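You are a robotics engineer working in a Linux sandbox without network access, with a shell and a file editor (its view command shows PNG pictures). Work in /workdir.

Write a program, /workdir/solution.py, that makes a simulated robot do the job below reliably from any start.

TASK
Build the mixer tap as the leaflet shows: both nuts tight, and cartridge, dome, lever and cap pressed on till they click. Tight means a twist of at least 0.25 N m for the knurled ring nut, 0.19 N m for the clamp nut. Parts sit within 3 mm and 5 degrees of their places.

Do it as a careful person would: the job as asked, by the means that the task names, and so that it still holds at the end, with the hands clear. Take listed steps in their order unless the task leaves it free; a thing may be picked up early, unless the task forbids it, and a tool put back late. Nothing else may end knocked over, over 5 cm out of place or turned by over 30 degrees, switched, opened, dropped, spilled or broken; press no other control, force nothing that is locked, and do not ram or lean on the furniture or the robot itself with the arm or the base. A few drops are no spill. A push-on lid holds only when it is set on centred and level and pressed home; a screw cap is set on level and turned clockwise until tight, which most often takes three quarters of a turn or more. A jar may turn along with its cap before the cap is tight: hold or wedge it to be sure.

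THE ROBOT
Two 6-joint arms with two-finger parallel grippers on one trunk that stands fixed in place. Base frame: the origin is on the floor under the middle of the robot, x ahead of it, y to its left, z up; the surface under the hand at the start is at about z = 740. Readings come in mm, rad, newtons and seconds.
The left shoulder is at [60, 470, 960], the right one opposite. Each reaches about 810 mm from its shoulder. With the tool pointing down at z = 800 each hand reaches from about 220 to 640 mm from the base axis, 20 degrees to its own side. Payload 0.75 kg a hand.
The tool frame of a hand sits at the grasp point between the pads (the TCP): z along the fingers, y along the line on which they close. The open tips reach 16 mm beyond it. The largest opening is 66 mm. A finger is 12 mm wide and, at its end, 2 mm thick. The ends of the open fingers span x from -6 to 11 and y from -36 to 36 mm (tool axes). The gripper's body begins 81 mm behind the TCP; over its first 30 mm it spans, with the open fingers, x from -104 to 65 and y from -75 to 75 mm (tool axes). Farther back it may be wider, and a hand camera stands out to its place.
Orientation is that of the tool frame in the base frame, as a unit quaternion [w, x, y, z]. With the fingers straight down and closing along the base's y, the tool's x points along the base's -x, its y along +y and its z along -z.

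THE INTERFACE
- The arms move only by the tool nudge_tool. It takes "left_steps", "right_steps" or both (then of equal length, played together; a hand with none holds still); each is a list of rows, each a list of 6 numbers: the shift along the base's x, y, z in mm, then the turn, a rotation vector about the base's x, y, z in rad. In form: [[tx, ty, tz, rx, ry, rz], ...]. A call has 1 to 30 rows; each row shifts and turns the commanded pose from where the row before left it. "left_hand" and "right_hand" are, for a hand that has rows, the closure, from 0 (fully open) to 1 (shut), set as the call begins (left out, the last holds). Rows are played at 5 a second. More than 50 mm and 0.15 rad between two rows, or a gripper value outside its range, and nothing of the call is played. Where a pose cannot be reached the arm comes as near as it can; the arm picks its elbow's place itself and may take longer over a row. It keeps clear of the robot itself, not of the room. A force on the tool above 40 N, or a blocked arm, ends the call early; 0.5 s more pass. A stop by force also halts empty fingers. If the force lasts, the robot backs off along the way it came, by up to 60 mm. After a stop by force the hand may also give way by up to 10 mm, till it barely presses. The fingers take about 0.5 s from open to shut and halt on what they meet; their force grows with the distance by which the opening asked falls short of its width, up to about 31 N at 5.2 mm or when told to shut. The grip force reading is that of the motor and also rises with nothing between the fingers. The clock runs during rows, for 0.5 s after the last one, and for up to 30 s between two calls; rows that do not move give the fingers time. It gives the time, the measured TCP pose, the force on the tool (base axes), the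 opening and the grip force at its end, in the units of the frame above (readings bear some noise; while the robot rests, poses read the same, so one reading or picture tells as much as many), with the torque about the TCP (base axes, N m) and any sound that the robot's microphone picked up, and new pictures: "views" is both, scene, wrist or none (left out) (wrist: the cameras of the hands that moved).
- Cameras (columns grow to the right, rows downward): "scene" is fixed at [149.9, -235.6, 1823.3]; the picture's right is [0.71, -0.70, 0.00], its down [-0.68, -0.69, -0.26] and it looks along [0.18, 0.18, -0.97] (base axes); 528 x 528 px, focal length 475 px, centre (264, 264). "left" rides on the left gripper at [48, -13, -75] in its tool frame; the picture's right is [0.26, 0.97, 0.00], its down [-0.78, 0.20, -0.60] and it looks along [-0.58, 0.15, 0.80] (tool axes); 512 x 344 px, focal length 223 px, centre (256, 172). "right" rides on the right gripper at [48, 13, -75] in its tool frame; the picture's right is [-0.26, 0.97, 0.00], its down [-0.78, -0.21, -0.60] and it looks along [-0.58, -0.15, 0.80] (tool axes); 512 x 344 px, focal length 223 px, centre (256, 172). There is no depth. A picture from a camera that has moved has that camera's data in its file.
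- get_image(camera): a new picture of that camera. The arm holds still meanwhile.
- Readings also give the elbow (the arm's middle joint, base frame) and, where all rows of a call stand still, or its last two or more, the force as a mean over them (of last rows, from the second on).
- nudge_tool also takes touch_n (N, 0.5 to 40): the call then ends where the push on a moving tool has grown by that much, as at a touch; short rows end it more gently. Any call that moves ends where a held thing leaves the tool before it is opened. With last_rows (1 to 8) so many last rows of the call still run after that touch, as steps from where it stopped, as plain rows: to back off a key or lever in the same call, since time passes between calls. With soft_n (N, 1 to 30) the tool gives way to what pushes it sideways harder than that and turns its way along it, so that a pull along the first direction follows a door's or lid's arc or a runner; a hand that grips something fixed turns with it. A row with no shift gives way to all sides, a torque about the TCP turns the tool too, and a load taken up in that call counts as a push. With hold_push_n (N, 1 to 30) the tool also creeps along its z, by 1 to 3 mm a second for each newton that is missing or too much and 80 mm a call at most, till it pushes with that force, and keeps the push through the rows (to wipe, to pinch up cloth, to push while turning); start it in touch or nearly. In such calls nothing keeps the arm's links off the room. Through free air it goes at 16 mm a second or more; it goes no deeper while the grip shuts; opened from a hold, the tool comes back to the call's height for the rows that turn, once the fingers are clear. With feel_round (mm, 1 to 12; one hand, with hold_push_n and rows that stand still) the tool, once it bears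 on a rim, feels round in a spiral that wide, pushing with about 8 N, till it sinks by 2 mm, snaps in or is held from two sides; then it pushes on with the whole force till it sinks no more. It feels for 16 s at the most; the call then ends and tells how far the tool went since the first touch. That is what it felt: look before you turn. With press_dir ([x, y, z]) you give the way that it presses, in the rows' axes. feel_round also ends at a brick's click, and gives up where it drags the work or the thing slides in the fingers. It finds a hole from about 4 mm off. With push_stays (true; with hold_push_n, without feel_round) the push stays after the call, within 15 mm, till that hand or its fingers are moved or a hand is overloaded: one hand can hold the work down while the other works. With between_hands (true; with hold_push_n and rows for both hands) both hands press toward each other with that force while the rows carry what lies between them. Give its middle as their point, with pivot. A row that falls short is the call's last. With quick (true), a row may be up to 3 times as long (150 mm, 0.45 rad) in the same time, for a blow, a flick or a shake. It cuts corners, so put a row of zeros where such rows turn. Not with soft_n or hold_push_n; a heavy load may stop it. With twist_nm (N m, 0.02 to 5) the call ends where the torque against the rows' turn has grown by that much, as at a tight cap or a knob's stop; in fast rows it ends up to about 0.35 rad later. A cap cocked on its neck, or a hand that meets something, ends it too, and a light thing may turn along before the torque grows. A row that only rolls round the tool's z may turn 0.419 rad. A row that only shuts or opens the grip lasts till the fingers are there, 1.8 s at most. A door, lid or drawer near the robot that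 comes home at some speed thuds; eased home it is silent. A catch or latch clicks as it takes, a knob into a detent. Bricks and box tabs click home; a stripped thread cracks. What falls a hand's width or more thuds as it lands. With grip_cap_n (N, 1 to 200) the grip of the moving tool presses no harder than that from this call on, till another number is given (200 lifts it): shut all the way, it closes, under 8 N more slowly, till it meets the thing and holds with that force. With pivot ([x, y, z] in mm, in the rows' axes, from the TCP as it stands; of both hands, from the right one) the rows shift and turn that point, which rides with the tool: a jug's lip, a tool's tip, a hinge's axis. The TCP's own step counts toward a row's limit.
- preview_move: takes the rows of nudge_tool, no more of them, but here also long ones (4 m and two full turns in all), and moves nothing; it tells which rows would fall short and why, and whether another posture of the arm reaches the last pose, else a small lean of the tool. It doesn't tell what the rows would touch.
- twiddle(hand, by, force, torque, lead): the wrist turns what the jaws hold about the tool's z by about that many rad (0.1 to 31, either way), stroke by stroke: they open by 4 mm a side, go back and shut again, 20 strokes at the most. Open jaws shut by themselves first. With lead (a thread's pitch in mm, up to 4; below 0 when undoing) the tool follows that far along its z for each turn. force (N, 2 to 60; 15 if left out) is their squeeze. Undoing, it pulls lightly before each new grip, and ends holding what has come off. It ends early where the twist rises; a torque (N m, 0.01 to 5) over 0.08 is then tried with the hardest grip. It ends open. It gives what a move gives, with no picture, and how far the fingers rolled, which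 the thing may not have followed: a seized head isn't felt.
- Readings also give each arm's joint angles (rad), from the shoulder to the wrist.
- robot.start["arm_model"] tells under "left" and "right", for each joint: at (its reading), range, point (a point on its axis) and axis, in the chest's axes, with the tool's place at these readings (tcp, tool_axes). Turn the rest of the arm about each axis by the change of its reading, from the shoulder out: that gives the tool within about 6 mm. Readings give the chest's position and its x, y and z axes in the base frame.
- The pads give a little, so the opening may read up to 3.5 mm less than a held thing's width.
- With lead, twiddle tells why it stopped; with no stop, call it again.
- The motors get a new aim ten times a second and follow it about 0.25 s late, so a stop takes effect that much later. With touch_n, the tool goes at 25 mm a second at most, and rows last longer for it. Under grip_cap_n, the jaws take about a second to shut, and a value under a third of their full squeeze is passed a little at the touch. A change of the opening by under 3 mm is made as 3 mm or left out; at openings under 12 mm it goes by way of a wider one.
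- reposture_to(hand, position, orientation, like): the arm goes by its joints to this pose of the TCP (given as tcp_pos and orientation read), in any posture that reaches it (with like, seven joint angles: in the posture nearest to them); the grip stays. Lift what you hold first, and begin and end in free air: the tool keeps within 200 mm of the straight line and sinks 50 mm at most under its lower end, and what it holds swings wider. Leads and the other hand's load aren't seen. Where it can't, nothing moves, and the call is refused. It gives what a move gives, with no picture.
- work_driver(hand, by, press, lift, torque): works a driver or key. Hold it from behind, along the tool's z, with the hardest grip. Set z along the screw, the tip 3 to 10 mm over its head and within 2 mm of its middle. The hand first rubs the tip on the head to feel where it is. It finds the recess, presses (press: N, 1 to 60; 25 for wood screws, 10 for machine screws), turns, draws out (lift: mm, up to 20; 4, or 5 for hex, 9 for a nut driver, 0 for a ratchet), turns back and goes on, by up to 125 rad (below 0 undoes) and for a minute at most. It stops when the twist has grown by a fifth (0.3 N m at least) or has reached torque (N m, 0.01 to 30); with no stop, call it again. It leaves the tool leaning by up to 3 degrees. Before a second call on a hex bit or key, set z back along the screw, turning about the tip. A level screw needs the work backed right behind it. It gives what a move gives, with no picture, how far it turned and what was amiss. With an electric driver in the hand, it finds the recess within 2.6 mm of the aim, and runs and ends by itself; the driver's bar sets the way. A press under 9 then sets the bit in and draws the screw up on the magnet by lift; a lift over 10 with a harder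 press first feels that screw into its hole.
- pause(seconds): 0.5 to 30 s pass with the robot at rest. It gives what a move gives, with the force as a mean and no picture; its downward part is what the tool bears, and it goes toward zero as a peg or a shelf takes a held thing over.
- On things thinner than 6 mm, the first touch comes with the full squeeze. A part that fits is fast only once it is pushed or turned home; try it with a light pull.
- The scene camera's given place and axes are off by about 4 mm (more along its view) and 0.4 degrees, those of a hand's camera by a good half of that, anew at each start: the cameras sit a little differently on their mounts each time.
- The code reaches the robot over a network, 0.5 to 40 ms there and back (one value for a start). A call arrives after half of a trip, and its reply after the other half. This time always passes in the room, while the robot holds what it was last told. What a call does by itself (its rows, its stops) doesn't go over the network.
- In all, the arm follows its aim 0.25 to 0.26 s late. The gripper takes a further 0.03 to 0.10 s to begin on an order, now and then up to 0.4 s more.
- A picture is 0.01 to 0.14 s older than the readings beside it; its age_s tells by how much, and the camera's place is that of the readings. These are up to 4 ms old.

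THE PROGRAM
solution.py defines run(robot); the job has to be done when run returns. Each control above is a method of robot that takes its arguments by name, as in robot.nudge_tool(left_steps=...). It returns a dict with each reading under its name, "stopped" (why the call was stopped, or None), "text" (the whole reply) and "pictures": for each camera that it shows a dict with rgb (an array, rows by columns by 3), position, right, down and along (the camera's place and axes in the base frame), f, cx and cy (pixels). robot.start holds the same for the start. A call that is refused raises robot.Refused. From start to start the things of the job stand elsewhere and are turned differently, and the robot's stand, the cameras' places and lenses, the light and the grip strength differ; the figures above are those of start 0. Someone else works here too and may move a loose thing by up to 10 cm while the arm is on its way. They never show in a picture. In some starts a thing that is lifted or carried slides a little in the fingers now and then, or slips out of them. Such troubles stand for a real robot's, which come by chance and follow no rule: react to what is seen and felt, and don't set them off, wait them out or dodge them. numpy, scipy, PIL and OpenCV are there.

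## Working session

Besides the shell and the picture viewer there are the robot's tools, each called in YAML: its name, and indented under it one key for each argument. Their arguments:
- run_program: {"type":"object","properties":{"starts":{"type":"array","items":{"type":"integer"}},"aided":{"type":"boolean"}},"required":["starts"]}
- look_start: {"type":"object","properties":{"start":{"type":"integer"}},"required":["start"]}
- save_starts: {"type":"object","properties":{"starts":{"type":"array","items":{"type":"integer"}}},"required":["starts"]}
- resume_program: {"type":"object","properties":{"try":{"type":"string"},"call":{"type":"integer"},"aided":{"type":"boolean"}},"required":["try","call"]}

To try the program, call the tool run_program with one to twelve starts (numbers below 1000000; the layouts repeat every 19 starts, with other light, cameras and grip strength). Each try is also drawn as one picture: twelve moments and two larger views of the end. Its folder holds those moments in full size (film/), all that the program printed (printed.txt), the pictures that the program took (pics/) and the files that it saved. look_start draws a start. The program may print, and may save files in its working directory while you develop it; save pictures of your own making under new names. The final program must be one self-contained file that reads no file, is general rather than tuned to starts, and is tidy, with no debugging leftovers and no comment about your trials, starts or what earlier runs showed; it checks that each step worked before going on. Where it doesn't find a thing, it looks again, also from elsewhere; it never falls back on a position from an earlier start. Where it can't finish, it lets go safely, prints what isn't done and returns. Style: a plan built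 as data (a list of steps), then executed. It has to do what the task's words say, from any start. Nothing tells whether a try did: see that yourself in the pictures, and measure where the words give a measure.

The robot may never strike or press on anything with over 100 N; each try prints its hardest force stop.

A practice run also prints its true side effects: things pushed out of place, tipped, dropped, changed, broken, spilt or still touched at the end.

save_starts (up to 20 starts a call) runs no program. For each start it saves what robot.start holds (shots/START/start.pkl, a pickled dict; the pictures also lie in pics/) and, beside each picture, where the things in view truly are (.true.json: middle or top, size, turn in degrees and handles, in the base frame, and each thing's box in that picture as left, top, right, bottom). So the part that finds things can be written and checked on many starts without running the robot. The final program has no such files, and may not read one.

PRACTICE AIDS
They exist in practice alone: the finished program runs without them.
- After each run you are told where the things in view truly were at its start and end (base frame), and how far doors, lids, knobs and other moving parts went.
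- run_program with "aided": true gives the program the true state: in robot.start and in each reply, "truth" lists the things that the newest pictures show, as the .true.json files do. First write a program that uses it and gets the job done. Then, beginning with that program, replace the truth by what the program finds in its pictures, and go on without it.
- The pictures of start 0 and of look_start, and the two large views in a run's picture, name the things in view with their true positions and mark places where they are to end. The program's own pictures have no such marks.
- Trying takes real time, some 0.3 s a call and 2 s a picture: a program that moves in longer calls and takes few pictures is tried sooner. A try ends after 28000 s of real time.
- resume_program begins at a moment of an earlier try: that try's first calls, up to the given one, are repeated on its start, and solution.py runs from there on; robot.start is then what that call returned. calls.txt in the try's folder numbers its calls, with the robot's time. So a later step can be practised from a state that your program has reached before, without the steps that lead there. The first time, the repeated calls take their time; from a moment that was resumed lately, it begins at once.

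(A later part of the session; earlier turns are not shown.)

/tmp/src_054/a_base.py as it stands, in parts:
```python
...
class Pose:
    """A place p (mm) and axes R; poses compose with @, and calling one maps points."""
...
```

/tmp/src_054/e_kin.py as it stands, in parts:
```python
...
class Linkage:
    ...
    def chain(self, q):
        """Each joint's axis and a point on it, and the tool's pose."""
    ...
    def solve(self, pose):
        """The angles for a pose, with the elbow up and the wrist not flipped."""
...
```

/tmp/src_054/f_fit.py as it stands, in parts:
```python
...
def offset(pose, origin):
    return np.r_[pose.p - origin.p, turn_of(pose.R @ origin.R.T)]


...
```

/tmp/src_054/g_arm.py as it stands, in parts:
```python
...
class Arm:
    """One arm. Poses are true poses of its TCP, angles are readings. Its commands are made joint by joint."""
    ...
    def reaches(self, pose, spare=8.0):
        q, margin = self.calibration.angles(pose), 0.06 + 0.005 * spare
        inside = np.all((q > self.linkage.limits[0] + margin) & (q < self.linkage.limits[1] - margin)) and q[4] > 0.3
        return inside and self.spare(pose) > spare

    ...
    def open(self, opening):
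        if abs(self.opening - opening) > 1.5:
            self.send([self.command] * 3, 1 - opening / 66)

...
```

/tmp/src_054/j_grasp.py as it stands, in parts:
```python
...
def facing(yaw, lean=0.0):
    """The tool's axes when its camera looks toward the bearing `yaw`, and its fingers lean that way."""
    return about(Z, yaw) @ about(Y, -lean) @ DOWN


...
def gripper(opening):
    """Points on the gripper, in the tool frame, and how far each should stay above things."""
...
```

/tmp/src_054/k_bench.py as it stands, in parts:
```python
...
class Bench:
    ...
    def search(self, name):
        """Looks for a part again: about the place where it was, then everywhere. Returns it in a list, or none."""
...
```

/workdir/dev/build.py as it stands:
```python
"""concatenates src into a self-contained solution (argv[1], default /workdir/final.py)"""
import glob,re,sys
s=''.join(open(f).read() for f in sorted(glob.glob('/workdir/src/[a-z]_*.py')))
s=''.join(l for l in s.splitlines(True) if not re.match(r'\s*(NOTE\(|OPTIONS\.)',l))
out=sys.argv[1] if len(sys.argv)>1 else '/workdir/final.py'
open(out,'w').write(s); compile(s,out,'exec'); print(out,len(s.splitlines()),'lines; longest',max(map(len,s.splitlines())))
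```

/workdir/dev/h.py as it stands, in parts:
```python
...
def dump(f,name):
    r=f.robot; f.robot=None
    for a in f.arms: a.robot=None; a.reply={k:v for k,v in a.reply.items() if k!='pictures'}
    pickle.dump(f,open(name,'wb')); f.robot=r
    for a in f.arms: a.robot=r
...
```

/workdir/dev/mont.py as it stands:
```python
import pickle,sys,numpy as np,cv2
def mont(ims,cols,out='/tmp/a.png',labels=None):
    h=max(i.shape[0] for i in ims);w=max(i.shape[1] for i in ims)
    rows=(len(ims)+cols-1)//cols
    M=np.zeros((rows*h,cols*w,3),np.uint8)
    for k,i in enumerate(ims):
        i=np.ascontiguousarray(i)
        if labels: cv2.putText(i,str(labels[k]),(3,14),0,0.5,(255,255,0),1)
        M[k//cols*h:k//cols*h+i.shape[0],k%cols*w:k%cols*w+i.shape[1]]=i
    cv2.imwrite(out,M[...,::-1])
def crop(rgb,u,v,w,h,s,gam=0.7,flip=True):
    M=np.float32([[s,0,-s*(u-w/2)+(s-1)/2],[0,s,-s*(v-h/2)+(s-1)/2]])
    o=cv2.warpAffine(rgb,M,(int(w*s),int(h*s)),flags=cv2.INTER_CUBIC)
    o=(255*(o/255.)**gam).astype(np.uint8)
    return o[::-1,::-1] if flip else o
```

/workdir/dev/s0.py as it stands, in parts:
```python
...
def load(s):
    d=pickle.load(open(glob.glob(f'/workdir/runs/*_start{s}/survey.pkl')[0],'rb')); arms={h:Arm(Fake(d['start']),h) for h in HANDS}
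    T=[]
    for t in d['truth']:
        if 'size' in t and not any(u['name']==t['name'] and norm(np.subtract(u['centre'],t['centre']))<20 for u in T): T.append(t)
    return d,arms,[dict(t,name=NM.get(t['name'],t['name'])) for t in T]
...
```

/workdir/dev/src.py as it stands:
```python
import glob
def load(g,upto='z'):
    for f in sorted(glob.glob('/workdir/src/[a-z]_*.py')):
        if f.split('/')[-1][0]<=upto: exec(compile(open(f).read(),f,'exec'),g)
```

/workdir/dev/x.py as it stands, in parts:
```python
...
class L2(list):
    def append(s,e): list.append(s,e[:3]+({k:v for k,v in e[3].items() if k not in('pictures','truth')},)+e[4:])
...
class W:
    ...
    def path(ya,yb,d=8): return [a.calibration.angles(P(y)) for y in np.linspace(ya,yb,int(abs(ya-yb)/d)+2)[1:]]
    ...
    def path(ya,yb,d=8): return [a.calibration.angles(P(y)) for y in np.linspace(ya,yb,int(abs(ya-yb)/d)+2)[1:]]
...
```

```bash
cd /workdir; tail -c 900 runs/056_start218/printed.txt | cut -c1-400; grep -o "'text': '[^']*'" runs/056_start218/printed.txt | head; cat > solution.py <<'E'
import sys; sys.path.insert(0,'/workdir/dev')
import h, pickle, re, itertools
from h import *
def run(robot):
    out=[]
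    arm=Arm(robot,'right')
    L=arm.linkage
    for (yaw,lean),x,y in itertools.product([(180,-20),(180,0),(180,-35),(0,35),(0,55),(90,0),(-90,0),(135,-20),(-135,-20),(90,40),(-90,40)],(240,270,300,330),(-470,-420,-370,-320,-250,-150,0)):
        R=facing(yaw,lean); top=Pose([x,y,900],R)
        q=L.solve(top)
        if not arm.reaches(Pose([x,y,780],R),3): continue
        poses=[L.chain(k)[2] for k in np.linspace(arm.q,q,10)[1:]]+[Pose([x,y,z],R) for z in range(892,750,-8)]
        last=arm.read; rows=[]
        for p in poses: rows.append(offset(p,last).tolist()); last=p
        try: t=robot.preview_move(right_steps=rows)['text']
        except robot.Refused as e: t='REFUSED '+str(e)
        out.append((yaw,lean,x,y,t))
    pickle.dump(out,open('probe.pkl','wb')); print(len(out))
E
```

```text
0, 11.0], 'yaw': 123.0, 'tilt': 0, 'foot_top_z': [756.0, 767.0]}, {'name': 'brown mailer left front ear', 'centre': [269.0, -561.0, 741.0], 'handles': [[273.0, -540.0, 741.0]], 'moves': 'turns', 'axis': [1.0, 0.0, 0.0], 'pivot': [267.0, -587.0, 741.0], 'now': -0.0, 'shut_open': [90.0, 0.0]}, {'name': 'brown mailer left inner wall', 'centre': [358.0, -483.0, 741.0], 'handles': [[358.0, -460.0, 741.
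'text': 'every row is in reach'
'text': 'every row is in reach'
```

run_program:
  starts: [218]

```text
start 218: the program ran to its end; ended at 2 s after 237 calls; force stops 0; side effects: none; picture: runs/057_start218/film.png
truly, at the start (base frame, mm): base seal middle [366.0, 126.0, 765.0], turned -90.0 degrees; base ring middle [479.0, 137.0, 762.0], turned 172.0 degrees; slide ring middle [366.0, 211.0, 766.0], turned -90.0 degrees; swivel spout middle [478.0, -200.0, 787.0], turned 0.0 degrees; slide ring middle [466.0, 211.0, 766.0], turned -90.0 degrees; limiter ring middle [348.0, -114.0, 760.0], turned -90.0 degrees; knurled ring nut middle [410.0, 337.0, 762.0], turned 41.0 degrees; tap cartridge middle [411.0, -114.0, 790.0], turned -90.0 degrees; clamp nut middle [515.0, 347.0, 760.0], turned 75.0 degrees; dome cover middle [297.0, -43.0, 767.0], turned -118.0 degrees; mixer lever middle [348.0, -233.0, 769.0], turned 0.0 degrees; lever cap middle [377.0, -336.0, 761.0], turned 123.0 degrees; tap body middle [441.0, 1.0, 820.0], turned -90.0 degrees; tap parts board middle [416.0, 1.0, 760.0], turned -90.0 degrees; leaflet middle [726.0, -19.0, 873.0], turned -103.0 degrees; fudge box middle [446.0, -412.0, 749.0], turned -3.0 degrees
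truly, at the end (base frame, mm): base seal middle [366.0, 126.0, 765.0], turned -90.0 degrees; base ring middle [479.0, 137.0, 762.0], turned 172.0 degrees; slide ring middle [366.0, 211.0, 766.0], turned -90.0 degrees; swivel spout middle [478.0, -200.0, 787.0], turned 0.0 degrees; slide ring middle [466.0, 211.0, 766.0], turned -90.0 degrees; limiter ring middle [348.0, -114.0, 760.0], turned -90.0 degrees; knurled ring nut middle [410.0, 337.0, 762.0], turned 41.0 degrees; tap cartridge middle [411.0, -114.0, 790.0], turned -90.0 degrees; clamp nut middle [515.0, 347.0, 760.0], turned 75.0 degrees; dome cover middle [297.0, -43.0, 767.0], turned -118.0 degrees; mixer lever middle [348.0, -233.0, 769.0], turned 0.0 degrees; lever cap middle [377.0, -336.0, 761.0], turned 123.0 degrees; tap body middle [441.0, 1.0, 820.0], turned -90.0 degrees; tap parts board middle [416.0, 1.0, 760.0], turned -90.0 degrees; leaflet middle [726.0, -19.0, 873.0], turned -103.0 degrees; fudge box middle [446.0, -412.0, 749.0], turned -3.0 degrees
237
```

```bash
cd /workdir; python3 dev/build.py /workdir/solution.py; python3 - <<'E'
import pickle,re
o=pickle.load(open('runs/057_start218/probe.pkl','rb'))
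for r in o:
    if 'every row' not in r[4]: print(r[:4], r[4][:230].replace('\n',' | ')); 
E
```

```text
/workdir/solution.py 2325 lines; longest 140
(180, -20, 240, -250) right hand would fall short: row 26, 27 (row 26: the arm would meet the robot's body; short by 9.0 mm and 0.0 rad; no clear posture reaches the last pose from here; it does with the tool turned by [-0.175, 0.192, -0.07] rad about 
(180, -20, 240, -150) right hand would fall short: row 26, 27 (row 26: the arm would meet the robot's body; short by 9.0 mm and 0.0 rad; no clear posture reaches the last pose from here; it does with the tool turned by [-0.175, 0.192, -0.07] rad about 
(180, -20, 240, 0) right hand would fall short: row 26, 27 (row 26: the arm would meet the robot's body; short by 9.0 mm and 0.0 rad; no clear posture reaches the last pose from here; it does with the tool turned by [-0.175, 0.192, -0.07] rad about 
(180, -20, 270, -250) right hand would fall short: row 26, 27 (row 26: the arm would meet the robot's body; short by 9.0 mm and 0.0 rad; no clear posture reaches the last pose from here; it does with the tool turned by [-0.175, 0.192, -0.07] rad about 
(180, -20, 270, -150) right hand would fall short: row 26, 27 (row 26: the arm would meet the robot's body; short by 9.0 mm and 0.0 rad; no clear posture reaches the last pose from here; it does with the tool turned by [-0.175, 0.192, -0.07] rad about 
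(180, -20, 270, 0) right hand would fall short: row 26, 27 (row 26: the arm would meet the robot's body; short by 9.0 mm and 0.0 rad; no clear posture reaches the last pose from here; it does with the tool turned by [-0.175, 0.192, -0.07] rad about 
(180, -20, 300, -250) right hand would fall short: row 26, 27 (row 26: the arm would meet the robot's body; short by 9.0 mm and 0.0 rad; no clear posture reaches the last pose from here; it does with the tool turned by [-0.175, 0.192, -0.07] rad about 
(180, -20, 300, -150) right hand would fall short: row 26, 27 (row 26: the arm would meet the robot's body; short by 9.0 mm and 0.0 rad; no clear posture reaches the last pose from here; it does with the tool turned by [-0.175, 0.192, -0.07] rad about 
(180, -20, 300, 0) right hand would fall short: row 26, 27 (row 26: the arm would meet the robot's body; short by 9.0 mm and 0.0 rad; no clear posture reaches the last pose from here; it does with the tool turned by [-0.175, 0.192, -0.07] rad about 
(180, 0, 240, -420) right hand would fall short: row 22, 23, 24, 25, 26, 27 (row 22: the arm would meet the robot's body; short by 10.0 mm and 0.0 rad; no clear posture reaches the last pose from here; it does with the tool turned by [-0.192, 0.192, 
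(180, 0, 240, -370) right hand would fall short: row 27 (row 27: the arm would meet the robot's body; short by 10.0 mm and 0.0 rad; no clear posture reaches the last pose from here; it does with the tool turned by [-0.192, -0.192, 0.0] rad about the 
(180, 0, 270, -420) right hand would fall short: row 27 (row 27: the arm would meet the robot's body; short by 11.0 mm and 0.0 rad; no clear posture reaches the last pose from here; it does with the tool turned by [-0.262, 0.0, 0.0] rad about the bas
(180, -35, 240, -370) right hand would fall short: row 14, 15, 16, 17, 18, 19, 20, 21, 22, 23, 24, 25, 26, 27 (row 14: the arm would meet the robot's body; short by 10.0 mm and 0.0 rad; no clear posture reaches the last pose from here)
(180, -35, 240, -320) right hand would fall short: row 21, 22, 23, 24, 25, 26, 27 (row 21: the arm would meet the robot's body; short by 4.0 mm and 0.0 rad; no clear posture reaches the last pose from here; it does with the tool turned by [0.0, 0.524, 
(180, -35, 240, -250) right hand would fall short: row 21, 22, 23, 24, 25, 26, 27 (row 21: the arm would meet the robot's body; short by 4.0 mm and 0.0 rad; no clear posture reaches the last pose from here; it does with the tool turned by [0.0, 0.524, 
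(180, -35, 240, -150) right hand would fall short: row 22, 23, 24, 25, 26, 27 (row 22: the arm would meet the robot's body; short by 10.0 mm and 0.0 rad; no clear posture reaches the last pose from here; it does with the tool turned by [0.0, 0.524, 0.0
(180, -35, 240, 0) right hand would fall short: row 21, 22, 23, 24, 25, 26, 27 (row 21: the arm would meet the robot's body; short by 4.0 mm and 0.0 rad; no clear posture reaches the last pose from here; it does with the tool turned by [0.0, 0.524, 
(180, -35, 270, -420) right hand would fall short: row 10, 11, 12, 13, 14, 15, 16, 17, 18, 19, 20, 21, 22, 23, 24, 25, 26, 27 (row 10: the arm would meet the robot's body; short by 7.0 mm and 0.0 rad; no clear posture reaches the last pose from here)
(180, -35, 270, -370) right hand would fall short: row 15, 16, 17, 18, 19, 20, 21, 22, 23, 24, 25, 26, 27 (row 15: the arm would meet the robot's body; short by 4.0 mm and 0.0 rad; no clear posture reaches the last pose from here; it does with the tool
(180, -35, 270, -320) right hand would fall short: row 21, 22, 23, 24, 25, 26, 27 (row 21: the arm would meet the robot's body; short by 4.0 mm and 0.0 rad; no clear posture reaches the last pose from here; it does with the tool turned by [0.0, 0.524, 
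(180, -35, 270, -250) right hand would fall short: row 21, 22, 23, 24, 25, 26, 27 (row 21: the arm would meet the robot's body; short by 4.0 mm and 0.0 rad; no clear posture reaches the last pose from here; it does with the tool turned by [0.0, 0.524, 
(180, -35, 270, -150) right hand would fall short: row 22, 23, 24, 25, 26, 27 (row 22: the arm would meet the robot's body; short by 10.0 mm and 0.0 rad; no clear posture reaches the last pose from here; it does with the tool turned by [0.0, 0.524, 0.0
(180, -35, 270, 0) right hand would fall short: row 22, 23, 24, 25, 26, 27 (row 22: the arm would meet the robot's body; short by 10.0 mm and 0.0 rad; no clear posture reaches the last pose from here; it does with the tool turned by [0.0, 0.524, 0.0
(180, -35, 300, -420) right hand would fall short: row 13, 14, 15, 16, 17, 18, 19, 20, 21, 22, 23, 24, 25, 26, 27 (row 13: the arm would meet the robot's body; short by 3.0 mm and 0.0 rad; no clear posture reaches the last pose from here; it does with 
(180, -35, 300, -370) right hand would fall short: row 19, 20, 21, 22, 23, 24, 25, 26, 27 (row 19: the arm would meet the robot's body; short by 5.0 mm and 0.0 rad; no clear posture reaches the last pose from here; it does with the tool turned by [0.0,
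(180, -35, 300, -320) right hand would fall short: row 22, 23, 24, 25, 26, 27 (row 22: the arm would meet the robot's body; short by 10.0 mm and 0.0 rad; no clear posture reaches the last pose from here; it does with the tool turned by [0.0, 0.524, 0.0
(180, -35, 300, -250) right hand would fall short: row 22, 23, 24, 25, 26, 27 (row 22: the arm would meet the robot's body; short by 10.0 mm and 0.0 rad; no clear posture reaches the last pose from here; it does with the tool turned by [0.0, 0.524, 0.0
(180, -35, 300, -150) right hand would fall short: row 21, 22, 23, 24, 25, 26, 27 (row 21: the arm would meet the robot's body; short by 4.0 mm and 0.0 rad; no clear posture reaches the last pose from here; it does with the tool turned by [0.0, 0.524, 
(180, -35, 300, 0) right hand would fall short: row 21, 22, 23, 24, 25, 26, 27 (row 21: the arm would meet the robot's body; short by 4.0 mm and 0.0 rad; no clear posture reaches the last pose from here; it does with the tool turned by [0.0, 0.524, 
(180, -35, 330, -420) right hand would fall short: row 23, 24, 25, 26, 27 (row 23: the arm would meet the robot's body; short by 9.0 mm and 0.0 rad; no clear posture reaches the last pose from here; it does with the tool turned by [-0.157, 0.192, -0.10
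(180, -35, 330, -370) right hand would fall short: row 23, 24, 25, 26, 27 (row 23: the arm would meet the robot's body; short by 9.0 mm and 0.0 rad; no clear posture reaches the last pose from here; it does with the tool turned by [-0.157, 0.192, -0.10
(180, -35, 330, -320) right hand would fall short: row 23, 24, 25, 26, 27 (row 23: the arm would meet the robot's body; short by 9.0 mm and 0.0 rad; no clear posture reaches the last pose from here; it does with the tool turned by [-0.157, 0.192, -0.10
(180, -35, 330, -250) right hand would fall short: row 23, 24, 25, 26, 27 (row 23: the arm would meet the robot's body; short by 9.0 mm and 0.0 rad; no clear posture reaches the last pose from here; it does with the tool turned by [-0.157, 0.192, -0.10
(180, -35, 330, -150) right hand would fall short: row 23, 24, 25, 26, 27 (row 23: the arm would meet the robot's body; short by 9.0 mm and 0.0 rad; no clear posture reaches the last pose from here; it does with the tool turned by [-0.157, 0.192, -0.10
(180, -35, 330, 0) right hand would fall short: row 23, 24, 25, 26, 27 (row 23: the arm would meet the robot's body; short by 9.0 mm and 0.0 rad; no clear posture reaches the last pose from here; it does with the tool turned by [-0.157, 0.192, -0.10
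(0, 35, 240, -320) right hand would fall short: row 22, 23, 24, 25, 26, 27 (row 22: the arm would meet the robot's body; short by 7.0 mm and 0.0 rad; no clear posture reaches the last pose from here)
(0, 35, 240, -250) right hand would fall short: row 22, 23, 24, 25, 26, 27 (row 22: the arm would meet the robot's body; short by 7.0 mm and 0.0 rad; no clear posture reaches the last pose from here)
(0, 35, 240, -150) right hand would fall short: row 22, 23, 24, 25, 26, 27 (row 22: the arm would meet the robot's body; short by 6.0 mm and 0.0 rad; no clear posture reaches the last pose from here)
(0, 35, 240, 0) right hand would fall short: row 22, 23, 24, 25, 26, 27 (row 22: the arm would meet the robot's body; short by 7.0 mm and 0.0 rad; no clear posture reaches the last pose from here)
(0, 35, 270, -320) right hand would fall short: row 22, 23, 24, 25, 26, 27 (row 22: the arm would meet the robot's body; short by 3.0 mm and 0.0 rad; no clear posture reaches the last pose from here; it does with the tool turned by [-0.157, 0.192, -
(0, 35, 270, -250) right hand would fall short: row 22, 23, 24, 25, 26, 27 (row 22: the arm would meet the robot's body; short by 3.0 mm and 0.0 rad; no clear posture reaches the last pose from here; it does with the tool turned by [-0.157, 0.192, -
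(0, 35, 270, -150) right hand would fall short: row 22, 23, 24, 25, 26, 27 (row 22: the arm would meet the robot's body; short by 3.0 mm and 0.0 rad; no clear posture reaches the last pose from here; it does with the tool turned by [-0.157, 0.192, -
(0, 35, 270, 0) right hand would fall short: row 22, 23, 24, 25, 26, 27 (row 22: the arm would meet the robot's body; short by 3.0 mm and 0.0 rad; no clear posture reaches the last pose from here; it does with the tool turned by [-0.157, 0.192, -
(0, 35, 300, -370) right hand would fall short: row 27 (row 27: joint 6 at its end (1 is at the shoulder); short by 8.0 mm and 0.0 rad; another posture of the arm reaches the last pose)
(0, 55, 240, -370) right hand would fall short: row 15, 16, 17, 18, 19, 20, 21, 22, 23, 24, 25, 26, 27 (row 15: the arm would meet the robot's body; short by 5.0 mm and 0.0 rad; no clear posture reaches the last pose from here)
(0, 55, 240, -320) right hand would fall short: row 18, 19, 20, 21, 22, 23, 24, 25, 26, 27 (row 18: the arm would meet the robot's body; short by 5.0 mm and 0.0 rad; no clear posture reaches the last pose from here)
(0, 55, 240, -150) right hand would fall short: row 18, 19, 20, 21, 22, 23, 24, 25, 26, 27 (row 18: the arm would meet the robot's body; short by 6.0 mm and 0.0 rad; no clear posture reaches the last pose from here)
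(0, 55, 240, 0) right hand would fall short: row 18, 19, 20, 21, 22, 23, 24, 25, 26, 27 (row 18: the arm would meet the robot's body; short by 6.0 mm and 0.0 rad; no clear posture reaches the last pose from here)
(0, 55, 270, -420) right hand would fall short: row 9, 10, 11, 12, 13, 14, 15, 16, 17, 18, 19, 20, 21, 22, 23, 24, 25, 26, 27 (row 9: the arm would meet the robot's body; short by 4.0 mm and 0.0 rad; no clear posture reaches the last pose from here)
(0, 55, 270, -370) right hand would fall short: row 18, 19, 20, 21, 22, 23, 24, 25, 26, 27 (row 18: joint 6 at its end (1 is at the shoulder); short by 5.0 mm and 0.0 rad; no clear posture reaches the last pose from here)
(0, 55, 270, -320) right hand would fall short: row 18, 19, 20, 21, 22, 23, 24, 25, 26, 27 (row 18: the arm would meet the robot's body; short by 5.0 mm and 0.0 rad; no clear posture reaches the last pose from here)
(0, 55, 270, -150) right hand would fall short: row 18, 19, 20, 21, 22, 23, 24, 25, 26, 27 (row 18: the arm would meet the robot's body; short by 6.0 mm and 0.0 rad; no clear posture reaches the last pose from here)
(0, 55, 270, 0) right hand would fall short: row 18, 19, 20, 21, 22, 23, 24, 25, 26, 27 (row 18: the arm would meet the robot's body; short by 6.0 mm and 0.0 rad; no clear posture reaches the last pose from here)
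(0, 55, 300, -420) right hand would fall short: row 14, 17, 18, 19, 20, 21, 22, 23, 24, 25, 26, 27 (row 14: the arm would meet the robot's body; short by 4.0 mm and 0.0 rad; no clear posture reaches the last pose from here; it does with the tool tur
(0, 55, 300, -370) right hand would fall short: row 19, 20, 21, 22, 23, 24, 25, 26, 27 (row 19: joint 6 at its end (1 is at the shoulder); short by 8.0 mm and 0.0 rad; no clear posture reaches the last pose from here; it does with the tool turned by
(0, 55, 300, -150) right hand would fall short: row 25, 26, 27 (row 25: the arm would meet the robot's body; short by 10.0 mm and 0.0 rad; no clear posture reaches the last pose from here; it does with the tool turned by [-0.105, 0.192, -0.157] rad 
(0, 55, 300, 0) right hand would fall short: row 25, 26, 27 (row 25: the arm would meet the robot's body; short by 7.0 mm and 0.0 rad; no clear posture reaches the last pose from here; it does with the tool turned by [-0.105, 0.192, -0.157] rad a
(0, 55, 330, -250) right hand would fall short: row 27 (row 27: the arm would meet the robot's body; short by 9.0 mm and 0.0 rad; another posture of the arm reaches the last pose)
(0, 55, 330, -150) right hand would fall short: row 26, 27 (row 26: the arm would meet the robot's body; short by 4.0 mm and 0.0 rad; another posture of the arm reaches the last pose)
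(0, 55, 330, 0) right hand would fall short: row 26, 27 (row 26: the arm would meet the robot's body; short by 4.0 mm and 0.0 rad; another posture of the arm reaches the last pose)
(90, 0, 240, -470) right hand would fall short: row 23, 24, 25, 26, 27 (row 23: the arm would meet the robot's body; short by 8.0 mm and 0.0 rad; no clear posture reaches the last pose from here; it does with the tool turned by [-0.192, 0.192, 0.0] 
(90, 0, 240, -420) right hand would fall short: row 24, 25, 26, 27 (row 24: the arm would meet the robot's body; short by 6.0 mm and 0.0 rad; no clear posture reaches the last pose from here; it does with the tool turned by [-0.192, 0.192, 0.0] rad 
(-90, 0, 240, -470) right hand would fall short: row 22, 23, 24, 25, 26, 27 (row 22: the arm would meet the robot's body; short by 10.0 mm and 0.0 rad; no clear posture reaches the last pose from here; it does with the tool turned by [0.0, 0.262, 0.0
(-90, 0, 240, -420) right hand would fall short: row 22, 23, 24, 25, 26, 27 (row 22: the arm would meet the robot's body; short by 4.0 mm and 0.0 rad; no clear posture reaches the last pose from here; it does with the tool turned by [0.0, 0.262, 0.0]
(135, -20, 240, -470) right hand would fall short: row 19, 20, 21, 22, 23, 24, 25, 26, 27 (row 19: the arm would meet the robot's body; short by 6.0 mm and 0.0 rad; no clear posture reaches the last pose from here; it does with the tool turned by [0.0,
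(135, -20, 240, -420) right hand would fall short: row 20, 21, 22, 23, 24, 25, 26, 27 (row 20: the arm would meet the robot's body; short by 7.0 mm and 0.0 rad; no clear posture reaches the last pose from here; it does with the tool turned by [0.0, 0.2
(135, -20, 240, -370) right hand would fall short: row 23, 24, 25, 26, 27 (row 23: the arm would meet the robot's body; short by 10.0 mm and 0.0 rad; no clear posture reaches the last pose from here; it does with the tool turned by [0.0, 0.262, -0.07] 
(135, -20, 240, -320) right hand would fall short: row 23, 24, 25, 26, 27 (row 23: the arm would meet the robot's body; short by 10.0 mm and 0.0 rad; no clear posture reaches the last pose from here; it does with the tool turned by [0.0, 0.262, -0.07] 
(135, -20, 240, -250) right hand would fall short: row 23, 24, 25, 26, 27 (row 23: the arm would meet the robot's body; short by 10.0 mm and 0.0 rad; no clear posture reaches the last pose from here; it does with the tool turned by [0.0, 0.262, -0.07] 
(135, -20, 240, -150) right hand would fall short: row 23, 24, 25, 26, 27 (row 23: the arm would meet the robot's body; short by 10.0 mm and 0.0 rad; no clear posture reaches the last pose from here; it does with the tool turned by [0.0, 0.262, -0.07] 
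(135, -20, 240, 0) right hand would fall short: row 23, 24, 25, 26, 27 (row 23: the arm would meet the robot's body; short by 10.0 mm and 0.0 rad; no clear posture reaches the last pose from here; it does with the tool turned by [0.0, 0.262, -0.07] 
(135, -20, 270, -470) right hand would fall short: row 26, 27 (row 26: the arm would meet the robot's body; short by 7.0 mm and 0.0 rad; no clear posture reaches the last pose from here; it does with the tool turned by [-0.175, 0.175, -0.087] rad about
(135, -20, 270, -420) right hand would fall short: row 26, 27 (row 26: the arm would meet the robot's body; short by 8.0 mm and 0.0 rad; no clear posture reaches the last pose from here; it does with the tool turned by [-0.175, 0.175, -0.087] rad about
(135, -20, 270, -370) right hand would fall short: row 26, 27 (row 26: the arm would meet the robot's body; short by 7.0 mm and 0.0 rad; no clear posture reaches the last pose from here; it does with the tool turned by [-0.175, 0.175, -0.087] rad about
(135, -20, 270, -320) right hand would fall short: row 26, 27 (row 26: the arm would meet the robot's body; short by 7.0 mm and 0.0 rad; no clear posture reaches the last pose from here; it does with the tool turned by [-0.175, 0.175, -0.087] rad about
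(135, -20, 270, -250) right hand would fall short: row 26, 27 (row 26: the arm would meet the robot's body; short by 7.0 mm and 0.0 rad; no clear posture reaches the last pose from here; it does with the tool turned by [-0.175, 0.175, -0.087] rad about
(135, -20, 270, -150) right hand would fall short: row 26, 27 (row 26: the arm would meet the robot's body; short by 7.0 mm and 0.0 rad; no clear posture reaches the last pose from here; it does with the tool turned by [-0.175, 0.175, -0.087] rad about
(135, -20, 270, 0) right hand would fall short: row 26, 27 (row 26: the arm would meet the robot's body; short by 8.0 mm and 0.0 rad; no clear posture reaches the last pose from here; it does with the tool turned by [0.192, 0.192, 0.0] rad about the
(-135, -20, 240, -470) right hand would fall short: row 18, 19, 20, 21, 22, 23, 24, 25, 26, 27 (row 18: the arm would meet the robot's body; short by 3.0 mm and 0.0 rad; no clear posture reaches the last pose from here; it does with the tool turned by [
(-135, -20, 240, 0) right hand would fall short: row 23, 24, 25, 26, 27 (row 23: the arm would meet the robot's body; short by 11.0 mm and 0.0 rad; no clear posture reaches the last pose from here; it does with the tool turned by [0.0, 0.262, 0.052] 
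(-135, -20, 270, -470) right hand would fall short: row 26, 27 (row 26: the arm would meet the robot's body; short by 8.0 mm and 0.0 rad; no clear posture reaches the last pose from here; it does with the tool turned by [-0.192, 0.192, 0.0] rad about th
(-135, -20, 270, 0) right hand would fall short: row 26, 27 (row 26: the arm would meet the robot's body; short by 9.0 mm and 0.0 rad; no clear posture reaches the last pose from here; it does with the tool turned by [0.175, 0.175, 0.087] rad about t
(90, 40, 240, -470) right hand would fall short: row 22, 23, 24, 25, 26, 27 (row 22: the arm would meet the robot's body; short by 10.0 mm and 0.0 rad; no clear posture reaches the last pose from here; it does with the tool turned by [-0.192, 0.14, 0
(90, 40, 240, -420) right hand would fall short: row 20, 21, 22, 23, 24, 25, 26, 27 (row 20: the arm would meet the robot's body; short by 9.0 mm and 0.0 rad; no clear posture reaches the last pose from here; it does with the tool turned by [-0.192, 
(90, 40, 240, -370) right hand would fall short: row 22, 23, 24, 25, 26, 27 (row 22: the arm would meet the robot's body; short by 11.0 mm and 0.0 rad; no clear posture reaches the last pose from here; it does with the tool turned by [-0.192, 0.14, 0
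(90, 40, 240, -320) right hand would fall short: row 24, 25, 26, 27 (row 24: the arm would meet the robot's body; short by 3.0 mm and 0.0 rad; no clear posture reaches the last pose from here; it does with the tool turned by [-0.192, 0.14, 0.122] rad
(90, 40, 240, -250) right hand would fall short: row 25, 26, 27 (row 25: the arm would meet the robot's body; short by 10.0 mm and 0.0 rad; no clear posture reaches the last pose from here; it does with the tool turned by [-0.192, 0.14, 0.122] rad ab
(90, 40, 240, -150) right hand would fall short: row 25, 26, 27 (row 25: the arm would meet the robot's body; short by 10.0 mm and 0.0 rad; no clear posture reaches the last pose from here; it does with the tool turned by [-0.192, 0.14, 0.122] rad ab
(90, 40, 240, 0) right hand would fall short: row 25, 26, 27 (row 25: the arm would meet the robot's body; short by 10.0 mm and 0.0 rad; no clear posture reaches the last pose from here; it does with the tool turned by [-0.192, 0.14, 0.122] rad ab
(-90, 40, 240, -470) right hand would fall short: row 21, 22, 23, 24, 25, 26, 27 (row 21: the arm would meet the robot's body; short by 4.0 mm and 0.0 rad; no clear posture reaches the last pose from here; it does with the tool turned by [0.0, 0.192, 
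(-90, 40, 240, -420) right hand would fall short: row 24, 25, 26, 27 (row 24: the arm would meet the robot's body; short by 4.0 mm and 0.0 rad; no clear posture reaches the last pose from here; it does with the tool turned by [0.0, 0.192, -0.175] rad 
(-90, 40, 240, -370) right hand would fall short: row 24, 25, 26, 27 (row 24: the arm would meet the robot's body; short by 4.0 mm and 0.0 rad; no clear posture reaches the last pose from here; it does with the tool turned by [0.0, 0.192, -0.175] rad 
(-90, 40, 240, -320) right hand would fall short: row 24, 25, 26, 27 (row 24: the arm would meet the robot's body; short by 4.0 mm and 0.0 rad; no clear posture reaches the last pose from here; it does with the tool turned by [0.0, 0.192, -0.175] rad 
(-90, 40, 240, -250) right hand would fall short: row 24, 25, 26, 27 (row 24: the arm would meet the robot's body; short by 4.0 mm and 0.0 rad; no clear posture reaches the last pose from here; it does with the tool turned by [0.0, 0.192, -0.175] rad 
(-90, 40, 240, -150) right hand would fall short: row 24, 25, 26, 27 (row 24: the arm would meet the robot's body; short by 4.0 mm and 0.0 rad; no clear posture reaches the last pose from here; it does with the tool turned by [0.0, 0.192, -0.175] rad 
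```

```bash
cd /tmp/w; export OMP_NUM_THREADS=1; cat > pr.py <<'E'
import sys; sys.path.insert(0,'/workdir/dev')
from h import *
o=pickle.load(open('/workdir/runs/057_start218/probe.pkl','rb'))
pts,mar=gripper(66)
rows=[]
for yaw,lean,x,y,t in o:
    m=re.search(r"\(row (\d+): ([^;]*);",t)
    zr=750
    if m:
        if 'body' not in m.group(2): continue
        zr=892-(int(m.group(1))-10)*8+8
    R=facing(yaw,lean); P=pts@R.T+[x,y,0]
    zm=max(((850+mar-P[:,2])[P[:,0]<197]).max(initial=750),750)
    rows.append((yaw,lean,x,y,zr,zm))
    if zr>zm-6 and zr>750: print(yaw,lean,x,y,'robot',zr,'model %d'%zm)
print([r for r in rows if r[:3]==(180,-20,270)], [r[:4] for r in o if r[:3]==(180,-20,270)])
E
python3 pr.py; grep -n "pick\|TROUBLE\|set down" /workdir/runs/055_start218/log.txt | tail; tail -30 /workdir/runs/055_start218/trace.txt | cut -c1-260
```

```text
180 0 240 -420 robot 804 model 750
180 0 240 -370 robot 764 model 750
180 0 270 -420 robot 764 model 750
180 -35 240 -370 robot 868 model 833
180 -35 270 -420 robot 900 model 828
180 -35 270 -370 robot 860 model 828
180 -35 300 -420 robot 876 model 828
180 -35 300 -370 robot 828 model 828
0 55 240 -370 robot 860 model 863
0 55 270 -420 robot 908 model 863
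0 55 300 -420 robot 868 model 863
[(180, -20, 270, -250, 772, np.float64(791.6467173891672)), (180, -20, 270, -150, 772, np.float64(791.6467173891672)), (180, -20, 270, 0, 772, np.float64(791.6467173891672))] [(180, -20, 270, -250), (180, -20, 270, -150), (180, -20, 270, 0)]
7:102.7 pick left base seal (0 10 0) [361.4 131.3 765.5] tilt 0.00 slant 10.00 
17:182.5 pick left base ring (0 10 0) [474.4 142.7 761.4] tilt 0.01 slant 9.99 
39:239.2 pick left slide ring (0 10 0) [361.3 216.7 766.7] tilt 0.00 slant 10.00 
58:306.5 pick right dome (0 -25 0) [292.1 -37.9 768.3] tilt 27.45 slant 2.45 
61:327.3 set down dome [404.4 -232.4 756.0] tilt 0.00 slant 25.00 
66:341.1 pick right spout (0 0 270) [474.9 -168.4 788.8] tilt 1.32 slant 1.32 
69:356.1 set down spout [272.0 -379.9 743.3] tilt 6.88 slant 6.88 
73:378.9 pick right spout (0 -20 270) [271.5 -316.1 768.9] tilt 6.88 slant 20.31 
75:391.9 TROUBLE the right hand does not get to its place 
76:395.6 pick right spout (0 -20 270) [272.2 -316.3 768.9] tilt 6.89 slant 20.31 
402.1 r follow<settle<approach n2 [260.8 -369.8 819.7] sp416 miss [-1.7 0.7 2.6] dq [0.3 -0.9 0.0 1.6 0.7 -1.0] lead [-4.4 7.4 0.4 -11.3 -7.6 7.9] off [-4.9 2.6 8.9] F[0.5 3.4 2.6] w66 
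403.1 r follow<settle<approach n2 [262.1 -370.8 819.7] sp416 miss [-0.9 -0.4 2.9] dq [-0.2 -1.0 0.1 1.8 0.5 -1.6] lead [-4.2 7.6 0.3 -12.1 -7.4 9.1] off [-5.0 2.7 9.4] F[-0.7 1.9 3.5] w66 
404.0 r follow<settle<approach n2 [261.9 -370.9 819.6] sp416 miss [-2.1 0.0 3.7] dq [0.0 -1.4 0.0 2.8 0.8 -2.4] lead [-4.2 8.2 0.2 -14.0 -7.6 10.8] off [-5.1 2.7 9.7] F[-0.6 2.2 4.3] w66 
404.9 r follow<settle<approach n2 [263.5 -371.3 818.9] sp417 miss [-0.4 -0.3 3.0] dq [-0.0 -1.0 0.1 1.0 0.4 -0.4] lead [-4.2 8.2 0.0 -13.1 -7.3 9.8] off [-5.1 2.7 10.1] F[0.8 2.1 3.9] w66 
405.8 r follow<settle<approach n2 [263.4 -371.3 817.7] sp417 miss [-1.3 -0.2 3.2] dq [0.0 -1.0 -0.1 2.5 0.9 -1.8] lead [-4.2 8.3 0.1 -15.0 -7.6 11.5] off [-5.2 2.8 10.5] F[-0.6 -0.7 4.6] w66 
407.1 r follow<go<move n5 [262.3 -371.3 808.0] sp417 miss [-6.8 1.3 4.5] dq [1.1 -2.0 0.4 4.7 1.4 -3.8] lead [-5.0 9.4 -0.7 -19.5 -8.0 15.6] off [-5.2 2.9 10.8] F[-3.2 -2.2 3.5] w66 
408.0 r follow<settle<approach n2 [263.2 -370.5 808.5] sp416 miss [-2.3 1.5 2.9] dq [0.6 -0.9 -0.2 2.9 1.1 -2.1] lead [-4.8 8.8 -0.5 -19.6 -8.0 15.7] off [-5.1 3.4 12.0] F[-1.7 -3.9 -2.6] w66 
408.9 r follow<settle<approach n2 [265.6 -370.5 809.0] sp416 miss [-0.7 1.2 3.4] dq [0.4 -1.0 0.0 1.5 0.6 -1.0] lead [-4.7 9.2 -0.6 -19.5 -7.7 15.6] off [-5.0 3.6 12.4] F[-2.6 -0.6 3.4] w66 
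409.9 r follow<settle<approach n2 [267.6 -370.8 809.5] sp416 miss [0.4 0.6 3.3] dq [-0.1 -1.0 0.0 1.2 0.3 -0.8] lead [-4.6 9.3 -0.7 -19.7 -7.3 15.8] off [-5.0 3.7 12.8] F[-2.5 -4.0 1.9] w66 
410.8 r follow<settle<approach n2 [267.7 -371.7 807.7] sp416 miss [-0.6 0.3 2.5] dq [0.0 -0.8 -0.1 2.0 0.5 -1.9] lead [-4.6 9.1 -0.6 -20.9 -7.3 17.5] off [-5.0 3.8 13.2] F[-3.5 -1.7 3.3] w66 
412.5 r shut<pick<bring n5 [269.3 -371.3 807.9] sp416  lead [-4.6 9.1 -0.6 -19.5 -7.1 16.1] off [-5.0 4.0 13.6] F[-1.0 0.8 1.6] w56 
414.2 r follow<go<move n6 [275.5 -373.7 838.8] sp410 miss [6.2 -2.5 6.9] dq [0.1 -1.2 0.0 -3.7 0.9 3.7] lead [-4.7 7.1 -0.3 -10.6 -8.2 7.4] off [-5.0 4.0 13.6] F[1.8 -0.3 -10.2] w56 
430.5 r follow<go<travel n73 [461.6 -9.8 964.3] sp22 miss [25.1 -11.3 -2.5] dq [-1.7 0.1 0.3 -2.2 -2.8 2.3] lead [-1.0 1.1 1.2 0.5 -2.4 -2.2] off [-5.7 4.0 14.1] F[-13.3 -11.4 -5.6] w56 
431.2 r look<bring<slip_on n1 [461.7 -9.7 964.4] sp22  lead [-1.8 0.3 -1.2 -3.3 -2.4 1.6] off [0.0 0.0 0.0] F[-12.3 -11.5 -4.9] w56 
433.6 r follow<go<move n8 [434.5 8.3 961.6] sp23 miss [0.5 4.0 6.2] dq [0.2 0.5 -1.9 -0.1 0.7 0.6] lead [-1.9 -1.0 0.9 -3.0 -3.0 0.8] off [0.0 0.0 0.0] F[2.3 2.9 -1.7] w56 
434.5 r follow<settle<bring n2 [433.6 4.8 955.4] sp25 miss [-0.3 -0.2 -0.0] dq [0.0 -0.0 0.1 0.0 0.0 -0.3] lead [-1.9 -0.9 0.6 -3.3 -3.0 1.1] off [-4.3 5.4 5.9] F[-6.4 -6.0 -5.1] w56 
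436.0 r follow<lead_down<slip_on n5 [431.4 5.7 942.4] sp29 miss [-2.6 1.4 -2.0] dq [0.3 0.4 -0.5 -0.0 0.7 0.1] lead [-2.3 -2.3 1.0 -2.8 -3.4 0.7] off [-4.9 5.4 6.4] F[15.0 16.2 -0.8] w56 
437.5 r follow<lead_down<slip_on n5 [432.7 4.8 930.7] sp34 miss [-1.4 0.6 -0.7] dq [0.1 -0.0 0.2 0.2 -0.1 -0.4] lead [-2.1 -1.7 0.2 -3.0 -2.7 1.2] off [-4.9 5.4 6.4] F[13.4 13.3 -0.6] w56 
439.1 r follow<lead_down<slip_on n5 [432.8 3.6 917.4] sp38 miss [-1.2 -0.7 -2.3] dq [0.0 -0.2 0.7 0.1 -0.4 -0.6] lead [-2.1 0.3 -0.4 -3.2 -2.3 1.5] off [-4.9 5.4 6.4] F[3.4 2.4 1.2] w56 
440.6 r follow<lead_down<slip_on n5 [433.0 2.9 905.9] sp41 miss [-1.0 -1.4 -0.6] dq [-0.1 -0.3 0.7 0.1 -0.2 -0.3] lead [-2.0 0.5 -0.5 -3.0 -2.4 1.8] off [-4.9 5.4 6.4] F[2.4 2.7 2.0] w56 
442.1 r follow<lead_down<slip_on n5 [433.3 3.0 895.3] sp44 miss [-0.8 -1.2 0.4] dq [-0.1 -0.4 0.8 0.2 -0.3 -0.6] lead [-2.0 0.6 -0.6 -3.1 -2.3 1.5] off [-4.9 5.4 6.4] F[2.3 1.7 2.4] w56 
443.6 r follow<lead_down<slip_on n5 [433.5 3.5 882.7] sp46 miss [-0.5 -0.7 -1.6] dq [-0.1 -0.1 0.5 0.3 -0.3 -0.6] lead [-1.6 0.3 -0.5 -3.3 -2.3 1.9] off [-4.9 5.4 6.4] F[-6.0 -6.5 -0.6] w56 
445.1 r follow<lead_down<slip_on n5 [433.4 3.7 869.5] sp48 miss [-0.6 -0.5 -2.2] dq [-0.0 -0.0 0.5 0.2 -0.4 -0.3] lead [-1.6 0.3 -0.5 -3.5 -2.2 2.2] off [-4.9 5.4 6.4] F[4.4 2.5 1.2] w56 
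446.6 r follow<lead_down<slip_on n5 [433.6 4.5 862.0] sp49 miss [-0.5 0.3 3.4] dq [-0.1 -0.2 -0.2 0.4 0.5 -0.8] lead [-1.5 0.5 0.1 -3.3 -3.1 1.8] off [-4.9 5.4 6.4] F[3.9 0.5 6.2] w56 
447.8 r follow<lead_down<slip_on n3 [434.3 5.1 861.1] sp49 miss [0.3 0.8 4.7] dq [-0.1 -0.3 -0.2 0.5 0.3 -0.4] lead [-1.5 0.6 0.2 -3.8 -2.9 1.8] off [-4.9 5.4 6.4] F[7.6 3.1 10.4] w56 
449.2 r bear_down<lead_down<slip_on n5 [434.4 4.6 861.0] sp48  lead [-1.7 1.2 0.2 -4.0 -2.2 1.7] off [-4.9 5.4 6.4] F[-8.4 -6.8 7.0] w56 
453.0 r wiggle<lead_down<slip_on n16 [434.1 4.6 860.8] sp47  lead [-1.8 1.0 0.6 -3.7 -2.7 1.3] off [-4.9 5.4 6.4] F[-6.6 -7.2 7.8] w56 
453.9 r relax<let_go<leave_on n2 [433.9 4.6 861.4] sp47  lead [-1.8 -0.6 -0.3 -3.2 -2.7 1.6] off [-4.9 5.4 6.4] F[-1.7 -0.1 -2.2] w56 
455.0 r open<let_go<leave_on n3 [432.8 6.4 861.6] sp47  lead [-2.0 -0.6 -0.2 -3.2 -2.5 1.5] off [-4.9 5.4 6.4] F[8.0 7.7 -0.3] w66 
458.5 r follow<let_go<leave_on n15 [433.7 7.5 970.7] sp20 miss [-0.5 2.9 4.3] dq [0.2 0.2 -1.0 0.0 0.3 0.8] lead [-2.2 -2.3 1.3 -3.2 -3.1 0.3] off [-4.9 5.4 6.4] F[-1.7 -1.1 -5.2] w66 
```

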